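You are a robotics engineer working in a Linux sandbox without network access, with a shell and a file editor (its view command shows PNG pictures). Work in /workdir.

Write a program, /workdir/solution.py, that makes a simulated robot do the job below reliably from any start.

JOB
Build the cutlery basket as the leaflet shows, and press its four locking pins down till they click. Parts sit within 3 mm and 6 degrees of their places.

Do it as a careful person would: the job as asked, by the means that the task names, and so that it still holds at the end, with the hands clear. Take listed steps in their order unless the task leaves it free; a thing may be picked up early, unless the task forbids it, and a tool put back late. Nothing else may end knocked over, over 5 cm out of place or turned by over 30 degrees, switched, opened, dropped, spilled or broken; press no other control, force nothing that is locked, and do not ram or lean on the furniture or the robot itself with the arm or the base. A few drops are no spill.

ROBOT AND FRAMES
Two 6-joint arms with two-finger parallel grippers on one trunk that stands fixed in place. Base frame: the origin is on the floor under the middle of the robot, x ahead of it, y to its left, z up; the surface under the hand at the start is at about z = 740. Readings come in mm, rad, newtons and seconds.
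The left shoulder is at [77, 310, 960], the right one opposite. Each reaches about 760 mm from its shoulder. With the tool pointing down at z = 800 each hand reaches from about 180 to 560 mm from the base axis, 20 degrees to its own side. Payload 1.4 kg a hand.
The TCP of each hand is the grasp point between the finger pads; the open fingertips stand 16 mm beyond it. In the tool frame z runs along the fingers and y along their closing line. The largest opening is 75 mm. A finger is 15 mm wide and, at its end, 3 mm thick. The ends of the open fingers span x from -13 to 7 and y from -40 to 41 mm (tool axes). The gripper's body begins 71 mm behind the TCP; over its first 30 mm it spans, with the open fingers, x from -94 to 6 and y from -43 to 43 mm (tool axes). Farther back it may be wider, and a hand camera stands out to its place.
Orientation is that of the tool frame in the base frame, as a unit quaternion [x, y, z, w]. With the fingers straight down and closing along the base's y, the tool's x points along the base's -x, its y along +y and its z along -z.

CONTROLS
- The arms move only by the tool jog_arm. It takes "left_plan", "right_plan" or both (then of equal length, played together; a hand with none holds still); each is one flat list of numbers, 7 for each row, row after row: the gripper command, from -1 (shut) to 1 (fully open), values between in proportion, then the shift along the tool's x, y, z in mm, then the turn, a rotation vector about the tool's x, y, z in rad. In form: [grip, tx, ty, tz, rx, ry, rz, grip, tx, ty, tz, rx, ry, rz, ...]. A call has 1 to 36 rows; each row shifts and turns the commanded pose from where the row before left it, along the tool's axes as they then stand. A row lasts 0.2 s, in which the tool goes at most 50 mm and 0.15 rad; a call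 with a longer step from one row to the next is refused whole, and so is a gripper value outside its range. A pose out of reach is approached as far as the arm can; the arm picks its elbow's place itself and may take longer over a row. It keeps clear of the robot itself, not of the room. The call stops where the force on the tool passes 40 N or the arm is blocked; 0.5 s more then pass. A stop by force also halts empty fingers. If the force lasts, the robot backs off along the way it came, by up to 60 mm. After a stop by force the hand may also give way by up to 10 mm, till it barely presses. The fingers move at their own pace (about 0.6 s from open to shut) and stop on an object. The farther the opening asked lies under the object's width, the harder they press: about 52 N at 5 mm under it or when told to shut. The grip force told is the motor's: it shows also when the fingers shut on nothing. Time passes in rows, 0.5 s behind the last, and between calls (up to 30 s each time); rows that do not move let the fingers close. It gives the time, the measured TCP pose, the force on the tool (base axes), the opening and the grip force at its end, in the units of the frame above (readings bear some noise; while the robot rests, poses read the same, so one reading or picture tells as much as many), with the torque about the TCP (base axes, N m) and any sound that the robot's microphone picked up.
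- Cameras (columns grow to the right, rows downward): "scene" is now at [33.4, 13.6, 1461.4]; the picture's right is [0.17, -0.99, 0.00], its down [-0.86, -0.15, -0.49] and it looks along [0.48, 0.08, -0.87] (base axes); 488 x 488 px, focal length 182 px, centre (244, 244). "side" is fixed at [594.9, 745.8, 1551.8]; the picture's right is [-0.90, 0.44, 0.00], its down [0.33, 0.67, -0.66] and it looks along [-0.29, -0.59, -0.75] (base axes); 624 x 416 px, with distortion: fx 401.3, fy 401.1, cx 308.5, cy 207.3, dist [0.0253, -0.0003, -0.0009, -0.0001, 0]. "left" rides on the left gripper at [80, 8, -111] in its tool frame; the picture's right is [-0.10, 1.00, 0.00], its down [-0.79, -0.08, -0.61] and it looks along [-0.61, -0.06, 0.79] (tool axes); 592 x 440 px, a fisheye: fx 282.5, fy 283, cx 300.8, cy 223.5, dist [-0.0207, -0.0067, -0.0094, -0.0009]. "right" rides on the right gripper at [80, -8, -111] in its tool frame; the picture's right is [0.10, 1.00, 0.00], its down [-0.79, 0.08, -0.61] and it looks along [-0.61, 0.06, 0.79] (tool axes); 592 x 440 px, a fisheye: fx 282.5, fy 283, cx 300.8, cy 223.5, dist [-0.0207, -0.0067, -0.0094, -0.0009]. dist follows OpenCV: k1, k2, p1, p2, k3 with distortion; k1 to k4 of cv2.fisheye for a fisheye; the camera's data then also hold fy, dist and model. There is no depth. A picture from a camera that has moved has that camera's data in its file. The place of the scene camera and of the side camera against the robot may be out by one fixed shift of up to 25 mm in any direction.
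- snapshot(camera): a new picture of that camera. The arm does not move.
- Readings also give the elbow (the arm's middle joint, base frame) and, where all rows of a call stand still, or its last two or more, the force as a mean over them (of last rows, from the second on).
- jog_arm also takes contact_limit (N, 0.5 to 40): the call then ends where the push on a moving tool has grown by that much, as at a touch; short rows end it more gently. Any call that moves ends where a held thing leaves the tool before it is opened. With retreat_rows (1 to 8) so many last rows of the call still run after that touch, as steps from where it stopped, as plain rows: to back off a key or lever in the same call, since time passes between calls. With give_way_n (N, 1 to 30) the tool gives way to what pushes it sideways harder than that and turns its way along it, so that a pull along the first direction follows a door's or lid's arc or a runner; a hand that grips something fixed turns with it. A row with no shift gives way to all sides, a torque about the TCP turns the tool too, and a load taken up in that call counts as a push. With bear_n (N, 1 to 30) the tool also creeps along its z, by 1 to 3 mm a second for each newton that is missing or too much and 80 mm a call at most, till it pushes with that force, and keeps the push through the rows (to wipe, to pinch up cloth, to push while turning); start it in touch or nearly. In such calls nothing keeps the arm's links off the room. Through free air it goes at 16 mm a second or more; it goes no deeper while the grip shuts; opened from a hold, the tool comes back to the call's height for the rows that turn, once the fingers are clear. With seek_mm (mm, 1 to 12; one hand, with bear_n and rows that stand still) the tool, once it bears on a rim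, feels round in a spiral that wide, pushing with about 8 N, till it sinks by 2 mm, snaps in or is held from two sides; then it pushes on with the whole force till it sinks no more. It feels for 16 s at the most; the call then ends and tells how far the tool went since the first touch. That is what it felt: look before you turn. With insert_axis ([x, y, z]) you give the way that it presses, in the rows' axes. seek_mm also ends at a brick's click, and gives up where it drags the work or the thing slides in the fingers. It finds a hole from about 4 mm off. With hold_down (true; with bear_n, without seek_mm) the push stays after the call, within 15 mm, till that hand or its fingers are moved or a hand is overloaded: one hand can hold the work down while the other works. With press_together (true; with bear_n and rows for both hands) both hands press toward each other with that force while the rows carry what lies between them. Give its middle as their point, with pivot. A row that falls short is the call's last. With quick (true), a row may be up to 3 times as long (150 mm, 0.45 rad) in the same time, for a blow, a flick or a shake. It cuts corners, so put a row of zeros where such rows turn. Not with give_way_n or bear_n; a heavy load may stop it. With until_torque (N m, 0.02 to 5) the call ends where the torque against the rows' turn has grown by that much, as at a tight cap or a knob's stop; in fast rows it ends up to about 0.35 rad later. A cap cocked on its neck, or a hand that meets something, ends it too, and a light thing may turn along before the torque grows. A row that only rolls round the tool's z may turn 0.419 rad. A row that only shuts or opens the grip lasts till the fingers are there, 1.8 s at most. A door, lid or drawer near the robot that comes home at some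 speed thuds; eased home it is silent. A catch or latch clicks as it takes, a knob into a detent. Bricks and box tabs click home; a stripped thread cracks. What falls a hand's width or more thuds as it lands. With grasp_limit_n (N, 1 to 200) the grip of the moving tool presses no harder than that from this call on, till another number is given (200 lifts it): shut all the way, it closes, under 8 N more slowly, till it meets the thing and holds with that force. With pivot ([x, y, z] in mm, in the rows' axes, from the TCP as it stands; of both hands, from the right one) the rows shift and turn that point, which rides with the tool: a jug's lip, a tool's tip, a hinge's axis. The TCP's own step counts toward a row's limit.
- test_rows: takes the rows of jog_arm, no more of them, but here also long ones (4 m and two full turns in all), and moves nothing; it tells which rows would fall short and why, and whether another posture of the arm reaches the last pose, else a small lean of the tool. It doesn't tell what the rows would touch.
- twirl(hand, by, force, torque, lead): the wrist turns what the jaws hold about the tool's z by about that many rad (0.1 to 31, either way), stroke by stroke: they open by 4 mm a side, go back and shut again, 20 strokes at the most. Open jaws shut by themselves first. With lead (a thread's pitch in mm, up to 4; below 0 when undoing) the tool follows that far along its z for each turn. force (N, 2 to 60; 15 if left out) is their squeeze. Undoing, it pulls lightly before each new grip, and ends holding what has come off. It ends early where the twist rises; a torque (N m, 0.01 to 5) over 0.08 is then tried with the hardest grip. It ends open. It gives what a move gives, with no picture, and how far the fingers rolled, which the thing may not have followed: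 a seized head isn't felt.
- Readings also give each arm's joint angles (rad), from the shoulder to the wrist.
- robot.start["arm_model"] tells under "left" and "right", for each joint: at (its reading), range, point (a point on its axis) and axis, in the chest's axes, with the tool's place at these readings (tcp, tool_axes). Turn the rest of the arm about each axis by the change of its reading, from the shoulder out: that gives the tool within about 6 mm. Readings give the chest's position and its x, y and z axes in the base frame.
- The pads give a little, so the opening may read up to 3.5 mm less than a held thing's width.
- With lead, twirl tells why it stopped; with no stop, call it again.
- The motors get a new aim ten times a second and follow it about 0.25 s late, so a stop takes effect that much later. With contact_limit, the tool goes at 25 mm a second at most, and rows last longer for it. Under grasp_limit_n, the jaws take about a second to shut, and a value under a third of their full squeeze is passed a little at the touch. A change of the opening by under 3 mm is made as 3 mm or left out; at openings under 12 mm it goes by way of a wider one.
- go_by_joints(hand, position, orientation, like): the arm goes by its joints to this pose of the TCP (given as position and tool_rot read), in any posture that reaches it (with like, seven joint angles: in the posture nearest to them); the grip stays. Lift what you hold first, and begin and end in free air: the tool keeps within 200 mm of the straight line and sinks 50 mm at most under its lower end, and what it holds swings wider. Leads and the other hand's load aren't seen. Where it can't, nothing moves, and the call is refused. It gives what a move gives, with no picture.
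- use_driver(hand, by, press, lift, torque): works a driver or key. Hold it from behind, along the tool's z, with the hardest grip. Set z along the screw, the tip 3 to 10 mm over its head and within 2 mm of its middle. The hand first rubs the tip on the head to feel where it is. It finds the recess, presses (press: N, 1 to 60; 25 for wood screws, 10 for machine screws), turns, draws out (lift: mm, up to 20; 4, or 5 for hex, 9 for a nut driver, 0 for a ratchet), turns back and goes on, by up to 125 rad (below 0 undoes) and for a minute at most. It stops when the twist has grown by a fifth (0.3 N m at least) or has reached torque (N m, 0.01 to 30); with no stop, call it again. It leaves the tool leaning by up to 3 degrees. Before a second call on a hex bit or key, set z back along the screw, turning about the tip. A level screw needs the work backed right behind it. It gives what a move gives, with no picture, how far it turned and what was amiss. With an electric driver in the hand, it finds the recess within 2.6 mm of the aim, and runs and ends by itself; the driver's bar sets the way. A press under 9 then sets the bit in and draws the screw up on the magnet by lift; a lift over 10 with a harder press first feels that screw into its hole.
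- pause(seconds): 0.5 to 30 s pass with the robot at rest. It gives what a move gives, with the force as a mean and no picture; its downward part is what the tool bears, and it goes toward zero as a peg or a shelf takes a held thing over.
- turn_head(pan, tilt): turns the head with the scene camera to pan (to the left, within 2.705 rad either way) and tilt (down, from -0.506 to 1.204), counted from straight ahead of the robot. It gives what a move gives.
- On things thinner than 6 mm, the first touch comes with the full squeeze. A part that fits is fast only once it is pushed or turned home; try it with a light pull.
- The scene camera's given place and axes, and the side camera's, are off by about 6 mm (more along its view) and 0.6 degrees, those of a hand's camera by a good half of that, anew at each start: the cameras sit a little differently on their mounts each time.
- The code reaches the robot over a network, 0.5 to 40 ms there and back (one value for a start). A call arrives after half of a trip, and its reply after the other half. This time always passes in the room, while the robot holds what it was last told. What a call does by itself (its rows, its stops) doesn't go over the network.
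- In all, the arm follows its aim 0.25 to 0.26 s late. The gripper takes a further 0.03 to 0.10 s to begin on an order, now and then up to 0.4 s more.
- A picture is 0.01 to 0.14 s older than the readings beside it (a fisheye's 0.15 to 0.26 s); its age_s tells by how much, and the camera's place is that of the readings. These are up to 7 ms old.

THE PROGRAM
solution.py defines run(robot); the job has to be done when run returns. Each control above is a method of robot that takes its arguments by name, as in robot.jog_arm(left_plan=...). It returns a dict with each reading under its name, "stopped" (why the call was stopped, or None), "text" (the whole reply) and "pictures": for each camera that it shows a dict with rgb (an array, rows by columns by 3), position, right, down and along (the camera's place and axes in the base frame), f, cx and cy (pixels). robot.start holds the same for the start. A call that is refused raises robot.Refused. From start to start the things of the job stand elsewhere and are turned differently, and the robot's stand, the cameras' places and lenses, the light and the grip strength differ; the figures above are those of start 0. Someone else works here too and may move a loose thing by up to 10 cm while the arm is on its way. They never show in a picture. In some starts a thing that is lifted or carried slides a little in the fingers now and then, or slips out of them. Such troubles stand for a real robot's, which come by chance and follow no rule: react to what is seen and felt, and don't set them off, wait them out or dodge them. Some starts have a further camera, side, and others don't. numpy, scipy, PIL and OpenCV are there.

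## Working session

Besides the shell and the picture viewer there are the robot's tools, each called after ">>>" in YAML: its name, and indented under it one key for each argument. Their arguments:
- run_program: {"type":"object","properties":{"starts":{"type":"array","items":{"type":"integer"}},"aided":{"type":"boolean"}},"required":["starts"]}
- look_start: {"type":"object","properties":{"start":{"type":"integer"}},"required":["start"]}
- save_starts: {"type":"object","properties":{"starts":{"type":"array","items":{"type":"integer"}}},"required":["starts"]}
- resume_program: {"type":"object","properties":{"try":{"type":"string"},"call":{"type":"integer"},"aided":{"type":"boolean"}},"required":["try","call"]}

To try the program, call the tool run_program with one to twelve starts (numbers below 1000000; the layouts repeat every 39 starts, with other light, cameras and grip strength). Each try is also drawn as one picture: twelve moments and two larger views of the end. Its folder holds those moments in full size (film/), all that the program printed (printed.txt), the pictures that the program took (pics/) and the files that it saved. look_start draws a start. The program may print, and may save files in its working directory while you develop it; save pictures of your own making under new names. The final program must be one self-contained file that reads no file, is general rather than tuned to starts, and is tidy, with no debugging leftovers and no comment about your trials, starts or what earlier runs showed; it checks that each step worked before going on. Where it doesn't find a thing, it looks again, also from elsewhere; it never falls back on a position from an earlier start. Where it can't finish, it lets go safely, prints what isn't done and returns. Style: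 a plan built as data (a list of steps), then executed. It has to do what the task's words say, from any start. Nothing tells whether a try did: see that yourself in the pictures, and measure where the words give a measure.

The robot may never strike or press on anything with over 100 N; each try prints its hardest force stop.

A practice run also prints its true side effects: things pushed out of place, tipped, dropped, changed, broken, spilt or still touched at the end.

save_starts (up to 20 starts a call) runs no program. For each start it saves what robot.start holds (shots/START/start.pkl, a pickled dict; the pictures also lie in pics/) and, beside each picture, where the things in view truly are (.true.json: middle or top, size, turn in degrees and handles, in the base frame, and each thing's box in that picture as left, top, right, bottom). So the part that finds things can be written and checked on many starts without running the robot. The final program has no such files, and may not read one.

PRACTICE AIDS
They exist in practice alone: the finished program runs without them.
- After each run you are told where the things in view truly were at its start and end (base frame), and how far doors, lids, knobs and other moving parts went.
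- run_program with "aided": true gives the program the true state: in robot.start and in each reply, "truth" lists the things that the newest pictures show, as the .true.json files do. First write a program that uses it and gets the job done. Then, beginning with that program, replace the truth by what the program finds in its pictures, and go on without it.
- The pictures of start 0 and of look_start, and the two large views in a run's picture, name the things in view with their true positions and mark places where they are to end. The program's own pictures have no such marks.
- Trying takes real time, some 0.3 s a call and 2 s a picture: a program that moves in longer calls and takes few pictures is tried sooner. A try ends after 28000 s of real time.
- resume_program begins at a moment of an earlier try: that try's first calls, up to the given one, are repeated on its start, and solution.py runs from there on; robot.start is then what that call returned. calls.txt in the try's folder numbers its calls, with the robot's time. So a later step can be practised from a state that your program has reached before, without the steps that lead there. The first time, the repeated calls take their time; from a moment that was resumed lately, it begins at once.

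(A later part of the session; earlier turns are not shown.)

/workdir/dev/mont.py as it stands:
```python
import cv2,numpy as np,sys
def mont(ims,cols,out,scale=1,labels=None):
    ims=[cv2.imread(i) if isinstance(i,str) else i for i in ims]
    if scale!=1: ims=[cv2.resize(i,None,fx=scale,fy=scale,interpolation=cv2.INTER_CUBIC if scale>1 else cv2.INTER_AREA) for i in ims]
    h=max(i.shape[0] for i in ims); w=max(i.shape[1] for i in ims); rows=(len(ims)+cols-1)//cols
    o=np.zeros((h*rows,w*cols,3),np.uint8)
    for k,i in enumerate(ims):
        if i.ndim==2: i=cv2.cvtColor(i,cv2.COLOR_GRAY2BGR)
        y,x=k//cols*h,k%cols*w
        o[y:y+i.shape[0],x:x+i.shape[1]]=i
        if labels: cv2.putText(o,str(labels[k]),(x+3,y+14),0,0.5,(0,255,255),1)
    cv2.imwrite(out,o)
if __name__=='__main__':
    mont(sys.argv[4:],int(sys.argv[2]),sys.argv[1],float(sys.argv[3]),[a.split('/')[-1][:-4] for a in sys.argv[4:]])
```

View /tmp/m.png

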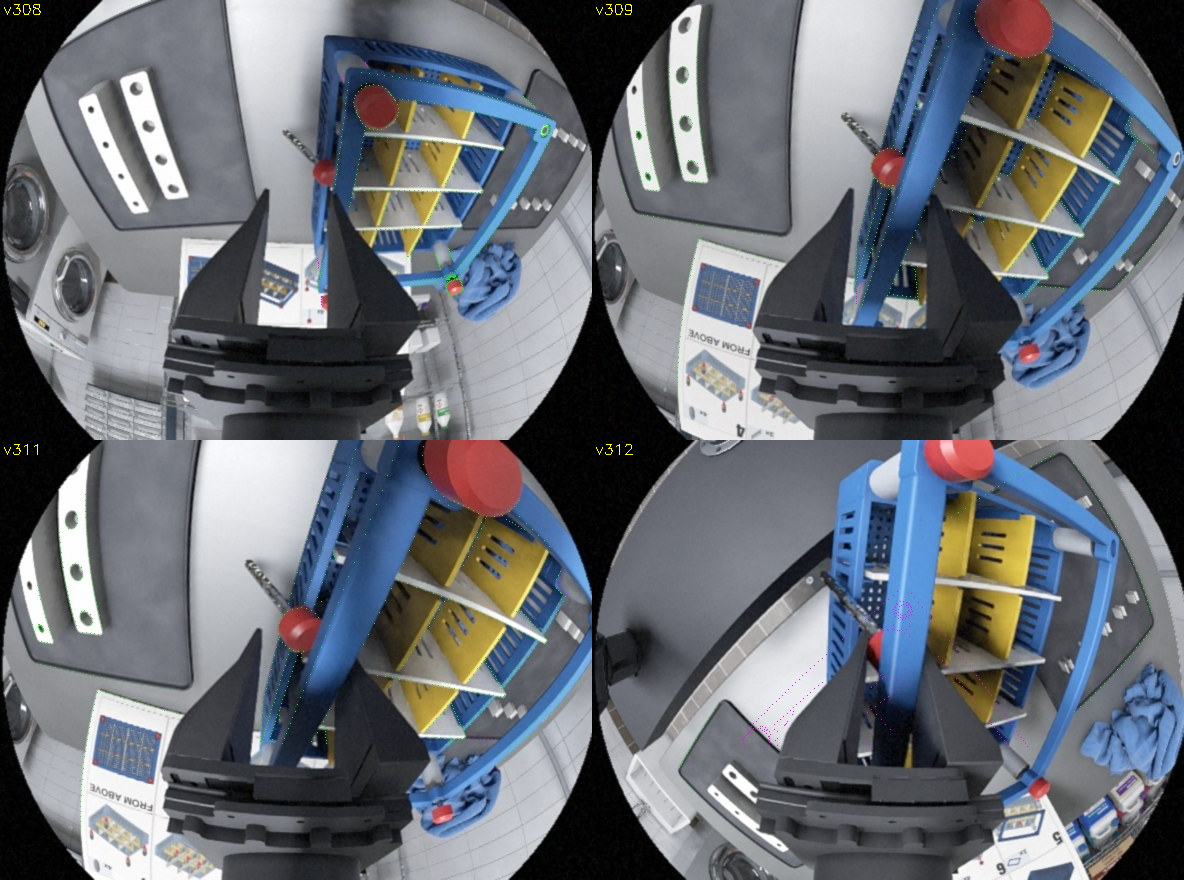

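View /tmp/m2.png

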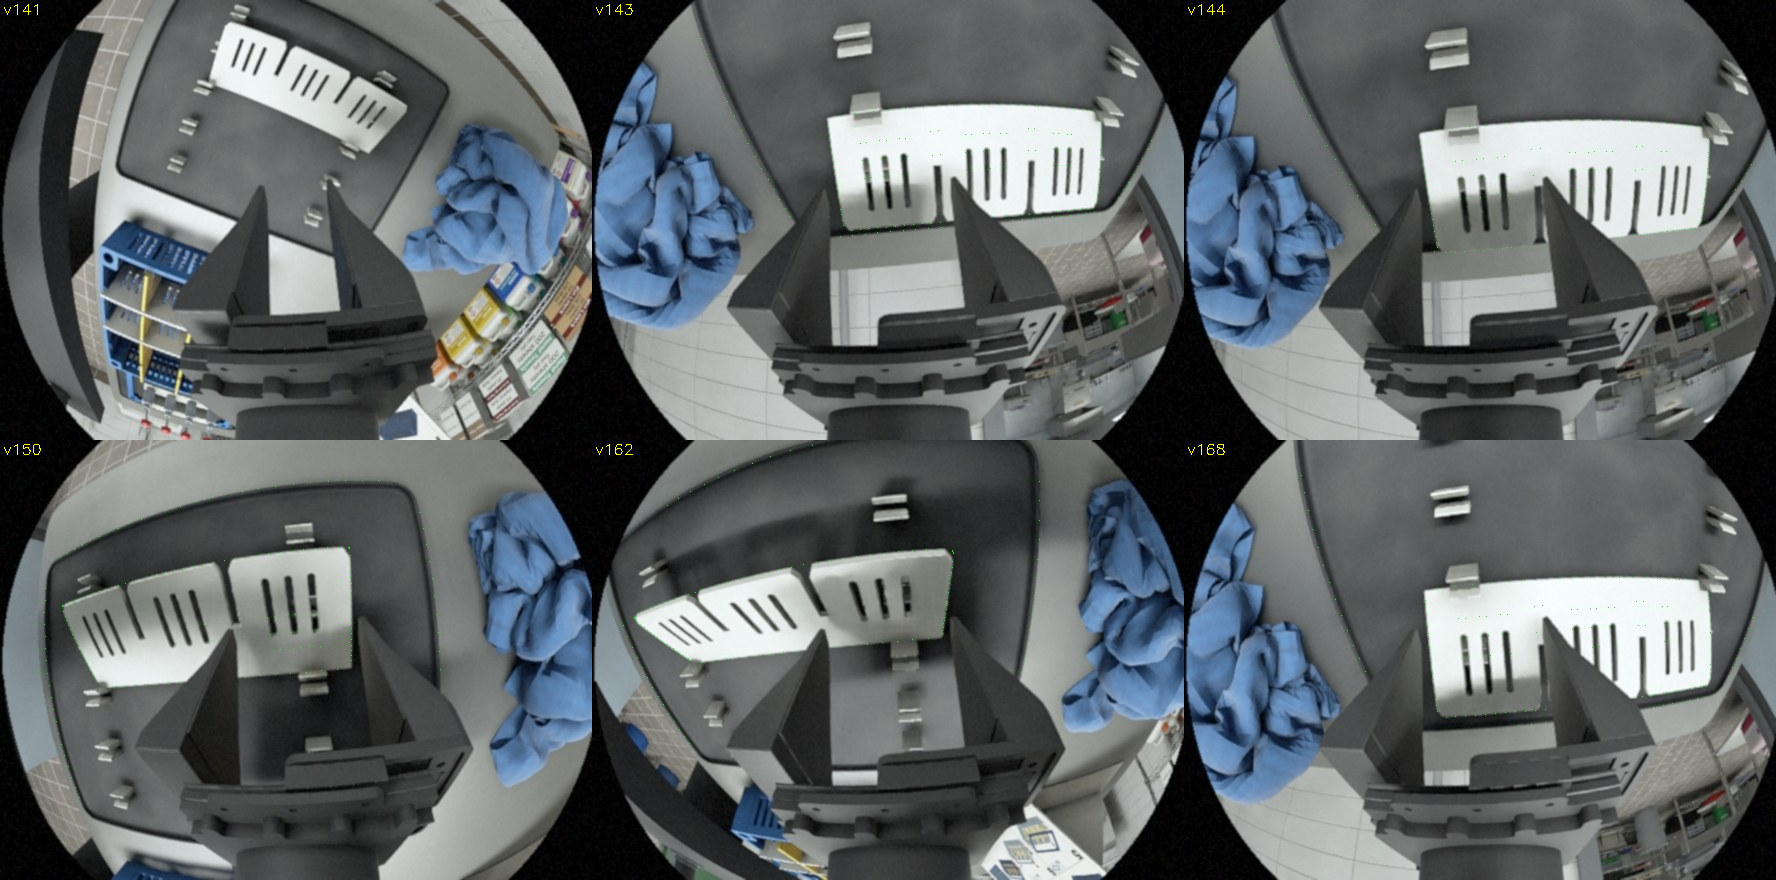

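```bash
cd /workdir; sed -n '/^def try_shape/,$p' src/e_find.py
```

```text
def try_shape(views, shape, pose, sigmas, others):
    """Fits a shape to the nearest of some pictures; gives how well they bear it out, and its pose."""
    views = sorted((view for view in views if view.sample(view.free, view.pixels(pose[:3, 3])) > 0.5),
                   key=lambda view: norm(view.pose[:3, 3] - pose[:3, 3]))[:5]
    for shrink in (1, 0.5):
        cov = np.diag((shrink * sigmas) ** 2)
        for view in views:
            fit = view.fit(shape, pose, cov + EDGE_DOUBT * 9, others)
            if fit.points >= 12 and fit.support > 0.3:
                soften = np.linalg.inv(np.eye(6) + 9 * fit.weight @ EDGE_DOUBT)
                cov = np.linalg.solve(np.eye(6) + cov @ soften @ fit.weight, cov)
                pose = nudged(pose, cov @ soften @ fit.pull)
    return 0.92 * merit([view.fit(shape, pose, 4 * EDGE_DOUBT, others) for view in views]), pose


def directions(tilts, most):
    """Unit vectors spread evenly at some angles off the vertical."""
    return np.array([rot(yaw * Z) @ rot(tilt * Y) @ Z for tilt in tilts
                     for yaw in np.linspace(0, 2 * np.pi, 1 + int(most * np.sin(tilt)), endpoint=False)])


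def post_outlines(count=40):
    """A post's outline from 0 to 90 degrees off its axis: places and tangents, the eye lying toward its x and z."""
    shape, outlines = SHAPES["post"], []
    for angle in np.linspace(0, np.pi / 2, 10):
        eye = 300 * rot(angle * Y) @ Z
        rows = shape.outline(eye)
        rows = rows[~Solids([(shape, np.eye(4))]).hide(eye, rows[:, :3] + 0.4 * rows[:, 6:9] + eye / 200, -0.1)]
        rows = rows[np.argsort(np.arctan2(rows[:, :3] @ np.cross(Y, eye) / 300, rows[:, 1]))]
        lengths = np.cumsum(norm(np.cross(rows[:, 3:6], unit(eye))))
        outlines.append(rows[np.searchsorted(lengths, (np.arange(count) + 0.5) / count * lengths[-1]), :6])
    return np.array(outlines, np.float32)


POST_OUTLINES, POST_DOUBT = post_outlines(), doubts(1.5, 3, 0.08, 0.001)


def unexplained(view, known, others):
    """The free part of a picture, less the edges of the known things."""
    mask = view.free.copy()
    for shape, pose in known:
        for pixel, normal in zip(*view.outline(shape, pose, others, view.free)[:2]):
            ends = np.rint(pixel + np.outer((-4, 4), normal[::-1] * [1, -1])).astype(int)
            cv2.line(mask, *map(tuple, ends.tolist()), 0, 3)
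    return mask


class Clues:
    """The edges in a picture that no known thing accounts for, and its plain grey parts."""

    def __init__(self, view, known, others):
        self.view, self.eye = view, view.pose[:3, 3]
        logs = np.log(cv2.GaussianBlur(view.rgb, (0, 0), 0.5) + 20)
        dx, dy = (cv2.Sobel(logs, cv2.CV_32F, *order, scale=0.125) for order in ((1, 0), (0, 1)))
        xx, xy, yy = dot(dx, dx), dot(dx, dy), dot(dy, dy)
        size = np.sqrt(xx + yy) + 1e-6
        across = np.arctan2(2 * xy, xx - yy) / 2
        pixels, across = np.dstack(np.indices(size.shape)[::-1]), np.dstack([np.cos(across), np.sin(across)])
        beside = {step: view.sample(size, pixels + step * across) for step in (-2.5, -1, 1, 2.5)}
        edge = np.clip((size - (beside[-2.5] + beside[2.5]) / 2 - 0.007) / 0.018, 0, 1)
        edge *= (size >= np.maximum(beside[-1], beside[1])) * unexplained(view, known, others)
        self.field = 2.4 * cv2.GaussianBlur(np.dstack([(xx - yy) / size ** 2 * edge, 2 * xy / size ** 2 * edge, edge]), (0, 0), 1.0)
        self.grey = np.clip((0.36 - np.ptp(view.rgb, axis=-1) / (view.rgb.max(-1) + 20)) / 0.1, 0, 1) * view.free
        self.seen = cv2.erode(view.free, np.ones((21, 21)))
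        self.busy = cv2.blur(edge * cv2.dilate(self.grey, np.ones((5, 5))), (31, 31)) * self.seen

    def support(self, centres, axes):
        """How much of a post's outline shows, for each of many poses."""
        sight = unit(self.eye - centres)
        cos = dot(axes, sight)
        axes = axes * np.where(cos < 0, -1, 1)[..., None]
        side = unit(np.cross(axes, sight))
        pixel = self.view.pixels(centres)
        slopes = np.stack([self.view.pixels(centres + way) - pixel for way in np.eye(3)], -2)
        steps = (np.stack([np.cross(side, axes), side, axes], -2) @ slopes).astype(np.float32)
        outline = POST_OUTLINES[np.rint(np.arccos(np.minimum(abs(cos), 1)) / (10 * DEG)).astype(int)]
        pixel = pixel[..., None, :].astype(np.float32)
        field, run = self.view.sample(self.field, pixel + outline[..., :3] @ steps), outline[..., 3:] @ steps
        x, y = run[..., 0], run[..., 1]
        aligned = (field[..., 0] * (y * y - x * x) - field[..., 1] * 2 * x * y) / (x * x + y * y + 1e-9)
        inside = self.view.sample(self.grey, pixel + combos((0,), (-6, 6), (-18, 0, 18)) @ steps)
        parts = np.maximum(2.5 * aligned - 1.5 * field[..., 2], 0).reshape(x.shape[:-1] + (8, -1)).mean(-1)
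        return (np.sqrt(parts).mean(-1) * inside.mean(-1)) ** 2

    def guesses(self, low, high, others, most=14):
        """Posts that would explain the picture, taking one end to rest on the table."""
        spots = combos(np.arange(low[0], high[0], 2.5), np.arange(low[1], high[1], 2.5), [TABLE + 26])
        spots = spots[self.view.sample(self.busy, self.view.pixels(spots)) > 0.025]
        spots = spots[~others.hide(self.eye, spots)]
        axes = directions(np.arange(0, 91, 13) * DEG, 30)
        scores = np.vstack([np.zeros((0, len(axes)))] + [self.support(spots[i:i + 200, None], axes) for i in range(0, len(spots), 200)])
        axes = axes[scores.argmax(1)]
        best = peaks(scores.max(1), spots, axes, most)
        return spots[best], axes[best]


def peaks(scores, centres, axes, most):
    """The best of some posts, none of which overlap."""
    scores, chosen = scores.copy(), []
    while len(chosen) < most and scores.max(initial=0) > 0.05:
        chosen.append(scores.argmax())
        way = centres - centres[chosen[-1]]
        scores[(norm(way) < 24) & (norm(np.cross(way, axes[chosen[-1]])) < 11)] = 0
    return np.array(chosen, int)


def post_guesses(views, low, high, known, most=12):
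    """Poses at which several pictures agree on a post."""
    others = Solids(known)
    clues = [Clues(view, known, others) for view in views]
    centres, axes, sights = [], [], []
    for each in clues:
        spots, ways = each.guesses(low, high, others)
        sight = (each.eye - spots) / (each.eye - spots)[:, 2:]
        centres.append(spots + sight * (TABLE + rest_height(ways) - spots[:, 2])[:, None])
        axes.append(ways)
        sights.append(sight)
    centres, axes, sights = map(np.vstack, (centres, axes, sights))
    seen = np.array([each.view.sample(each.seen, each.view.pixels(centres)) * ~others.hide(each.eye, centres) for each in clues])
    dice, rows = np.random.default_rng(0), np.arange(len(centres))
    for spread in np.geomspace(1, 0.15, 8):
        shake = spread * dice.normal(size=(8, 70)) * (np.arange(70) > 0)
        tried_axes = unit(axes[:, None] + 0.12 * shake[:3].T)
        tried = centres[:, None] + 1.2 * shake[3:6].T + 4 * shake[6][:, None] * axes[:, None] + 9 * shake[7][:, None] * sights[:, None]
        scores = sum(each.support(tried, tried_axes) * sees[:, None] for each, sees in zip(clues, seen)) / (seen.sum(0)[:, None] + 0.7)
        above = tried[..., 2] - TABLE - rest_height(tried_axes)
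        scores *= (above > -4) & (above < 25)
        centres, axes = tried[rows, scores.argmax(1)], tried_axes[rows, scores.argmax(1)]
    scores = scores.max(1) * (others.distance(centres) > 7)
    return [(scores[i], along(axes[i], centres[i])) for i in peaks(scores, centres, axes, most)]


def rest_height(axes):
    """How high a post's middle is over what its lowest point rests on."""
    sin, cos = norm(axes[..., :2]), abs(axes[..., 2])
    return np.maximum(POST_LONG / 2 * cos + (SPIGOT_RADIUS - 1.5) * sin, SHOULDER_AT * cos + POST_RADIUS * sin)


def find_posts(kind, views, low, high, known):
    """The loose posts in a part of the table, each with a score, the likeliest first."""
    found, kept = [], []
    for hint, guess in post_guesses(views, low, high, known):
        score, pose = try_shape(views, SHAPES[kind], guess, POST_DOUBT, Solids(known))
        found.append((hint + score, pose))
    for score, pose in sorted(found, key=lambda pair: -pair[0]):
        if Solids([(SHAPES[kind], other) for _, other in kept]).distance(apply(pose, np.outer((-22, 0, 22), Z))).min() > 5:
            kept.append((score, pose))
    return kept


def find_pins(kind, views, low, high, known):
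    """The likeliest loose pin, found by its red head, with a score."""
    others, shape, head = Solids(known), SHAPES[kind], PIN_LONG - HEAD_HIGH / 2
    spots = combos(np.arange(low[0], high[0], 4), np.arange(low[1], high[1], 4), np.arange(TABLE + 12, TABLE + 150, 5))
    votes = np.array([view.sample(cv2.blur(coloured(view, RED), (7, 7)), view.pixels(spots)) for view in views])
    spots, votes = spots[votes.max(0) > 0.3], votes[:, votes.max(0) > 0.3]
    scores = (votes * [~others.hide(view.pose[:3, 3], spots, 2) for view in views]).sum(0) * (others.distance(spots) > 6)
    trials = []
    for _ in range(2):
        if scores.max(initial=0) > 0.8:
            near = norm(spots - spots[scores.argmax()]) < 25
            spot, scores = spots[near & (scores > 0.85 * scores.max())].mean(0), scores * ~near
            poses = along(directions(np.arange(5, 120, 13) * DEG, 28), spot) @ at(z=-head)
            shafts = apply(poses, np.outer(np.linspace(2, 70, 8), Z))
            for pose in poses[(np.minimum(others.distance(shafts), shafts[..., 2] - TABLE) > -6).all(1)]:
                fits = [view.fit(shape, pose, np.diag(doubts(4, 2, 0.06, 0.001) ** 2), others) for view in views[:3]]
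                trials.append((merit(fits), pose))
    trials = [try_shape(views, shape, pose, doubts(5, 3, 0.08, 0.001), others) for _, pose in sorted(trials, key=lambda trial: -trial[0])[:10]]
    return [(0.25 + score, pose) for score, pose in sorted(trials, key=lambda trial: -trial[0]) if not is_twin(shape, pose, known)][:1]


def strength_of(view, colour):
    """How much of a colour a picture has, whatever the light."""
    if colour == WHITE:
        return 0.5 * np.log(view.rgb.min(-1) / 20 + 1)
    return np.maximum(tint(view.rgb, colour), 0) / (view.rgb.max(-1) + 25)


def straight_edges(view, image, mask):
    """The sight lines to both ends of each straight edge in an image."""
    span = np.arange(-400, 401) / view.focal[0]
    flat = view.sample(image, view.project(np.dstack([*np.meshgrid(span, span), np.ones((len(span),) * 2)])))
    lines = cv2.createLineSegmentDetector().detect(np.clip(190 * flat, 0, 255).astype(np.uint8))[0]
    ends = unit(np.insert(span[0] + np.reshape([] if lines is None else lines, (-1, 2, 2)) / view.focal[0], 2, 1, axis=2))
    free = view.sample(mask, view.project(np.linspace(ends[:, 0], ends[:, 1], 7))).mean(0) > 0.7
    return ends[free & (angle_between(ends[:, 0], ends[:, 1]) > 0.07)] @ view.pose[:3, :3].T


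def lines_in_space(eyes, sights, low, high, others, most=16):
    """The lines that account for most of the straight edges of several pictures: a point and a direction each."""
    normals, lengths = unit(np.cross(sights[:, 0], sights[:, 1])), angle_between(sights[:, 0], sights[:, 1])
    i, j = np.nonzero((norm(eyes[:, None] - eyes) > 30) & (abs(normals @ normals.T) < 0.985) & (lengths[:, None] > lengths))
    ends = eyes[j, None] + sights[j] * (dot(eyes[i] - eyes[j], normals[i])[:, None] / dot(sights[j], normals[i, None]))[..., None]
    points, ways = ends.mean(1), unit(ends[:, 1] - ends[:, 0])
    keep = ((points > (*low, TABLE - 4)) & (points < (*high, TABLE + 190))).all(1) & (abs(ways[:, 2]) < 0.7)
    keep &= angle_between(points - eyes[i], sights[i].mean(1)) < 0.7 * lengths[i]
    keep[keep] = others.distance(ends[keep]).mean(1) > 1
    points, ways = points[keep], ways[keep]
    offsets = points[:, None] - eyes
    astray = abs(dot(unit(np.cross(offsets, ways[:, None]))[:, :, None], sights)).max(-1)
    votes, lines = lengths * np.exp(-(astray / 0.008) ** 2) * (angle_between(offsets, sights.mean(1)) < 0.6), []
    while len(lines) < most and votes.any():
        best = votes.sum(1).argmax()
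        lines.append((points[best], ways[best]))
        votes *= np.where(votes[best] > 0.2 * lengths, 0.4, 1)
        votes[(norm(np.cross(points - points[best], ways[best])) < 4) & (abs(ways @ ways[best]) > 0.995)] = 0
    return lines


# A flat thing's face: its frame, its half size, and how far to both sides of its border the colours are compared.
FACES = {"long divider": (at(z=DIVIDER_HIGH / 2) @ turned(90 * DEG * X), np.array([LONG_HALF, DIVIDER_HIGH / 2]), 5),
         "short divider": (at(z=DIVIDER_HIGH / 2) @ turned(90 * DEG * X), np.array([SHORT_HALF, DIVIDER_HIGH / 2]), 5),
         "rail": (at(z=RAIL_HIGH / 2), BASKET_HALF, 10)}


def find_flat(kind, views, low, high, known):
    """The likeliest pose of a fallen divider or rail, with a score: its face is swung round straight edges in the pictures."""
    shape, others, (face, half, width) = SHAPES[kind], Solids(known), FACES[kind]
    images, masks = [strength_of(view, shape.colour) for view in views], [unexplained(view, known, others) for view in views]
    sights = list(map(straight_edges, views, images, masks))
    eyes = np.repeat([view.pose[:3, 3] for view in views], list(map(len, sights)), axis=0)
    border, guesses = Shape(shape.colour), []
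    border.oblong(0 * Z, half, step=16)
    probes = border.edges[:, :3] + np.multiply.outer((-width, 0, width), border.edges[:, 9:12])
    swings = turned(np.outer(np.arange(0, 360, 5) * DEG, X)) @ at(y=half[1])
    for point, way in lines_in_space(eyes, np.vstack(sights), low, high, others):
        poses = moved(along(way, point) @ turned(-90 * DEG * Y) @ swings, np.outer(np.arange(-half[0], half[0], 7), way)[:, None])
        poses = poses.reshape(-1, 4, 4)
        rim = apply(poses, probes[1, ::3])
        poses = poses[(rim[..., 2].min(1) > TABLE - 8) & ((others.distance(rim) < 0).mean(1) < 0.3)]
        scores = np.zeros(len(poses))
        for view, image, mask in zip(views, images, masks):
            inside, edge, outside = (view.pixels(apply(poses, ring)) for ring in probes)
            contrast = np.clip((view.sample(image, inside) - view.sample(image, outside)) / 0.15, -0.3, 1)
            scores += (contrast * view.sample(mask, edge) * view.sample(view.free, outside)).mean(1)
        guesses += [(scores[k], poses[k]) for k in np.argsort(-scores)[:1]]
    trials = []
    for (_, guess), flip in itertools.product(sorted(guesses, key=lambda guess: -guess[0])[:7], (0, np.pi)):
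        pose = guess @ turned(flip * X) @ inverse(face)
        if pose[2, 2] > -0.4:
            for shrink in (1, 0.5):
                score, pose = try_shape(views, shape, pose, shrink * doubts(4, 4, 0.06, 0.04), others)
            centres = apply(pose, shape.balls()[:, :3])
            if -4 < np.minimum(others.distance(centres), centres[:, 2] - TABLE).min() < 26 and not is_twin(shape, pose, known):
                trials.append((0.1 + score, pose))
    return sorted(trials, key=lambda trial: -trial[0])[:1]


FINDERS = {"post": find_posts, "pin": find_pins, **dict.fromkeys(FACES, find_flat)}
```

```bash
cd /workdir/runs/031_start129; ls pics | tail -5; ls *.pkl; sed -n 268,296p log.txt | cut -c1-200; python3 ../../dev/mont.py /tmp/m2.png 2 1.6 v143.jpg v150.jpg v162.jpg v174.jpg
```

```text
486_left.png
488_left.json
488_left.png
490_left.json
490_left.png
job125.pkl
job322.pkl
job356.pkl
job375.pkl
job394.pkl
job413.pkl
job432.pkl
[591|313]   v129 l ba:186/0.85(2.4) sh:50/0.82 rel [0.3 0.2 1. ][ 0.3 -0.   1.5] sd [0.3 0.3 0.5]  t-e [ 0.8 -0.  -0.3] tilt 0
[591|313] TAKE short divider left cost 2.8 at [380.9 486.2 745.7] tool z [0.26, -0.0, -0.96] phi -15 grip [55.5  0.  59. ] 24.0 q [-0.4  0.7  1.6  0.7  1.5 -0.5]
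[602|316]   v130 l sh:56/0.97(1.0) 
[605|317]   run 0 [-0.3 -0.3 -1.8] 
[605|318]   v131 l sh:56/0.90 
[609|319]   run 22 [-1.5 -2.2 -0.8] 
[610|320]   grip 0 3.1
[612|321] FIT short divider seat [333.4  -6.2 744.3] basket
[614|322]   TEXT stopped in row 7 (left hand): the held thing left the tool; the commanded pose is now the measured one
[614|322] PRINT Setback: the left arm was stopped in row 7 (left hand): the held thing left the tool; the commanded pose is now the measured one
[615|323]   grip 32 31.9
[617|325]   grip 32 32.0
[618|326] SEEK short divider [412.2 359.  836.8]
[622|328]   v132 l sh:56/0.90 
[625|330]   v133 l sh:56/0.90 
[631|332]   v134 l sh:56/0.90 
[638|334]   v135 l sh:56/0.90 le:27/0.98(3.6) 
[642|336]   v136 l sh:56/0.90 
[647|338]   v137 l sh:56/0.90 
[647|338]   sweep short divider 0 False [412.3 358.9 836.8] 0.15
[647|338]   sweep short divider 0 False [412.3 358.9 836.8] 0.15
[658|341]   v138 r sh:56/0.90 
[662|343]   v139 r sh:56/0.90 le:31/0.87(3.3) 
[672|346]   v140 l sh:56/0.90 
[676|348]   v141 l sh:56/0.90 
[679|350]   v142 l sh:56/0.90 
[679|350]   flat [(0.78, [392.0, 403.0, 747.0], [0.0, -0.84, 0.54])]
[679|350] POSTS [([333.0, 129.0, 746.0], 0), ([334.0, 61.0, 746.0], 0), ([392.0, 403.0, 747.0], 57)]
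[679|350] FOUND short divider [391.9 403.2 747.3]
```

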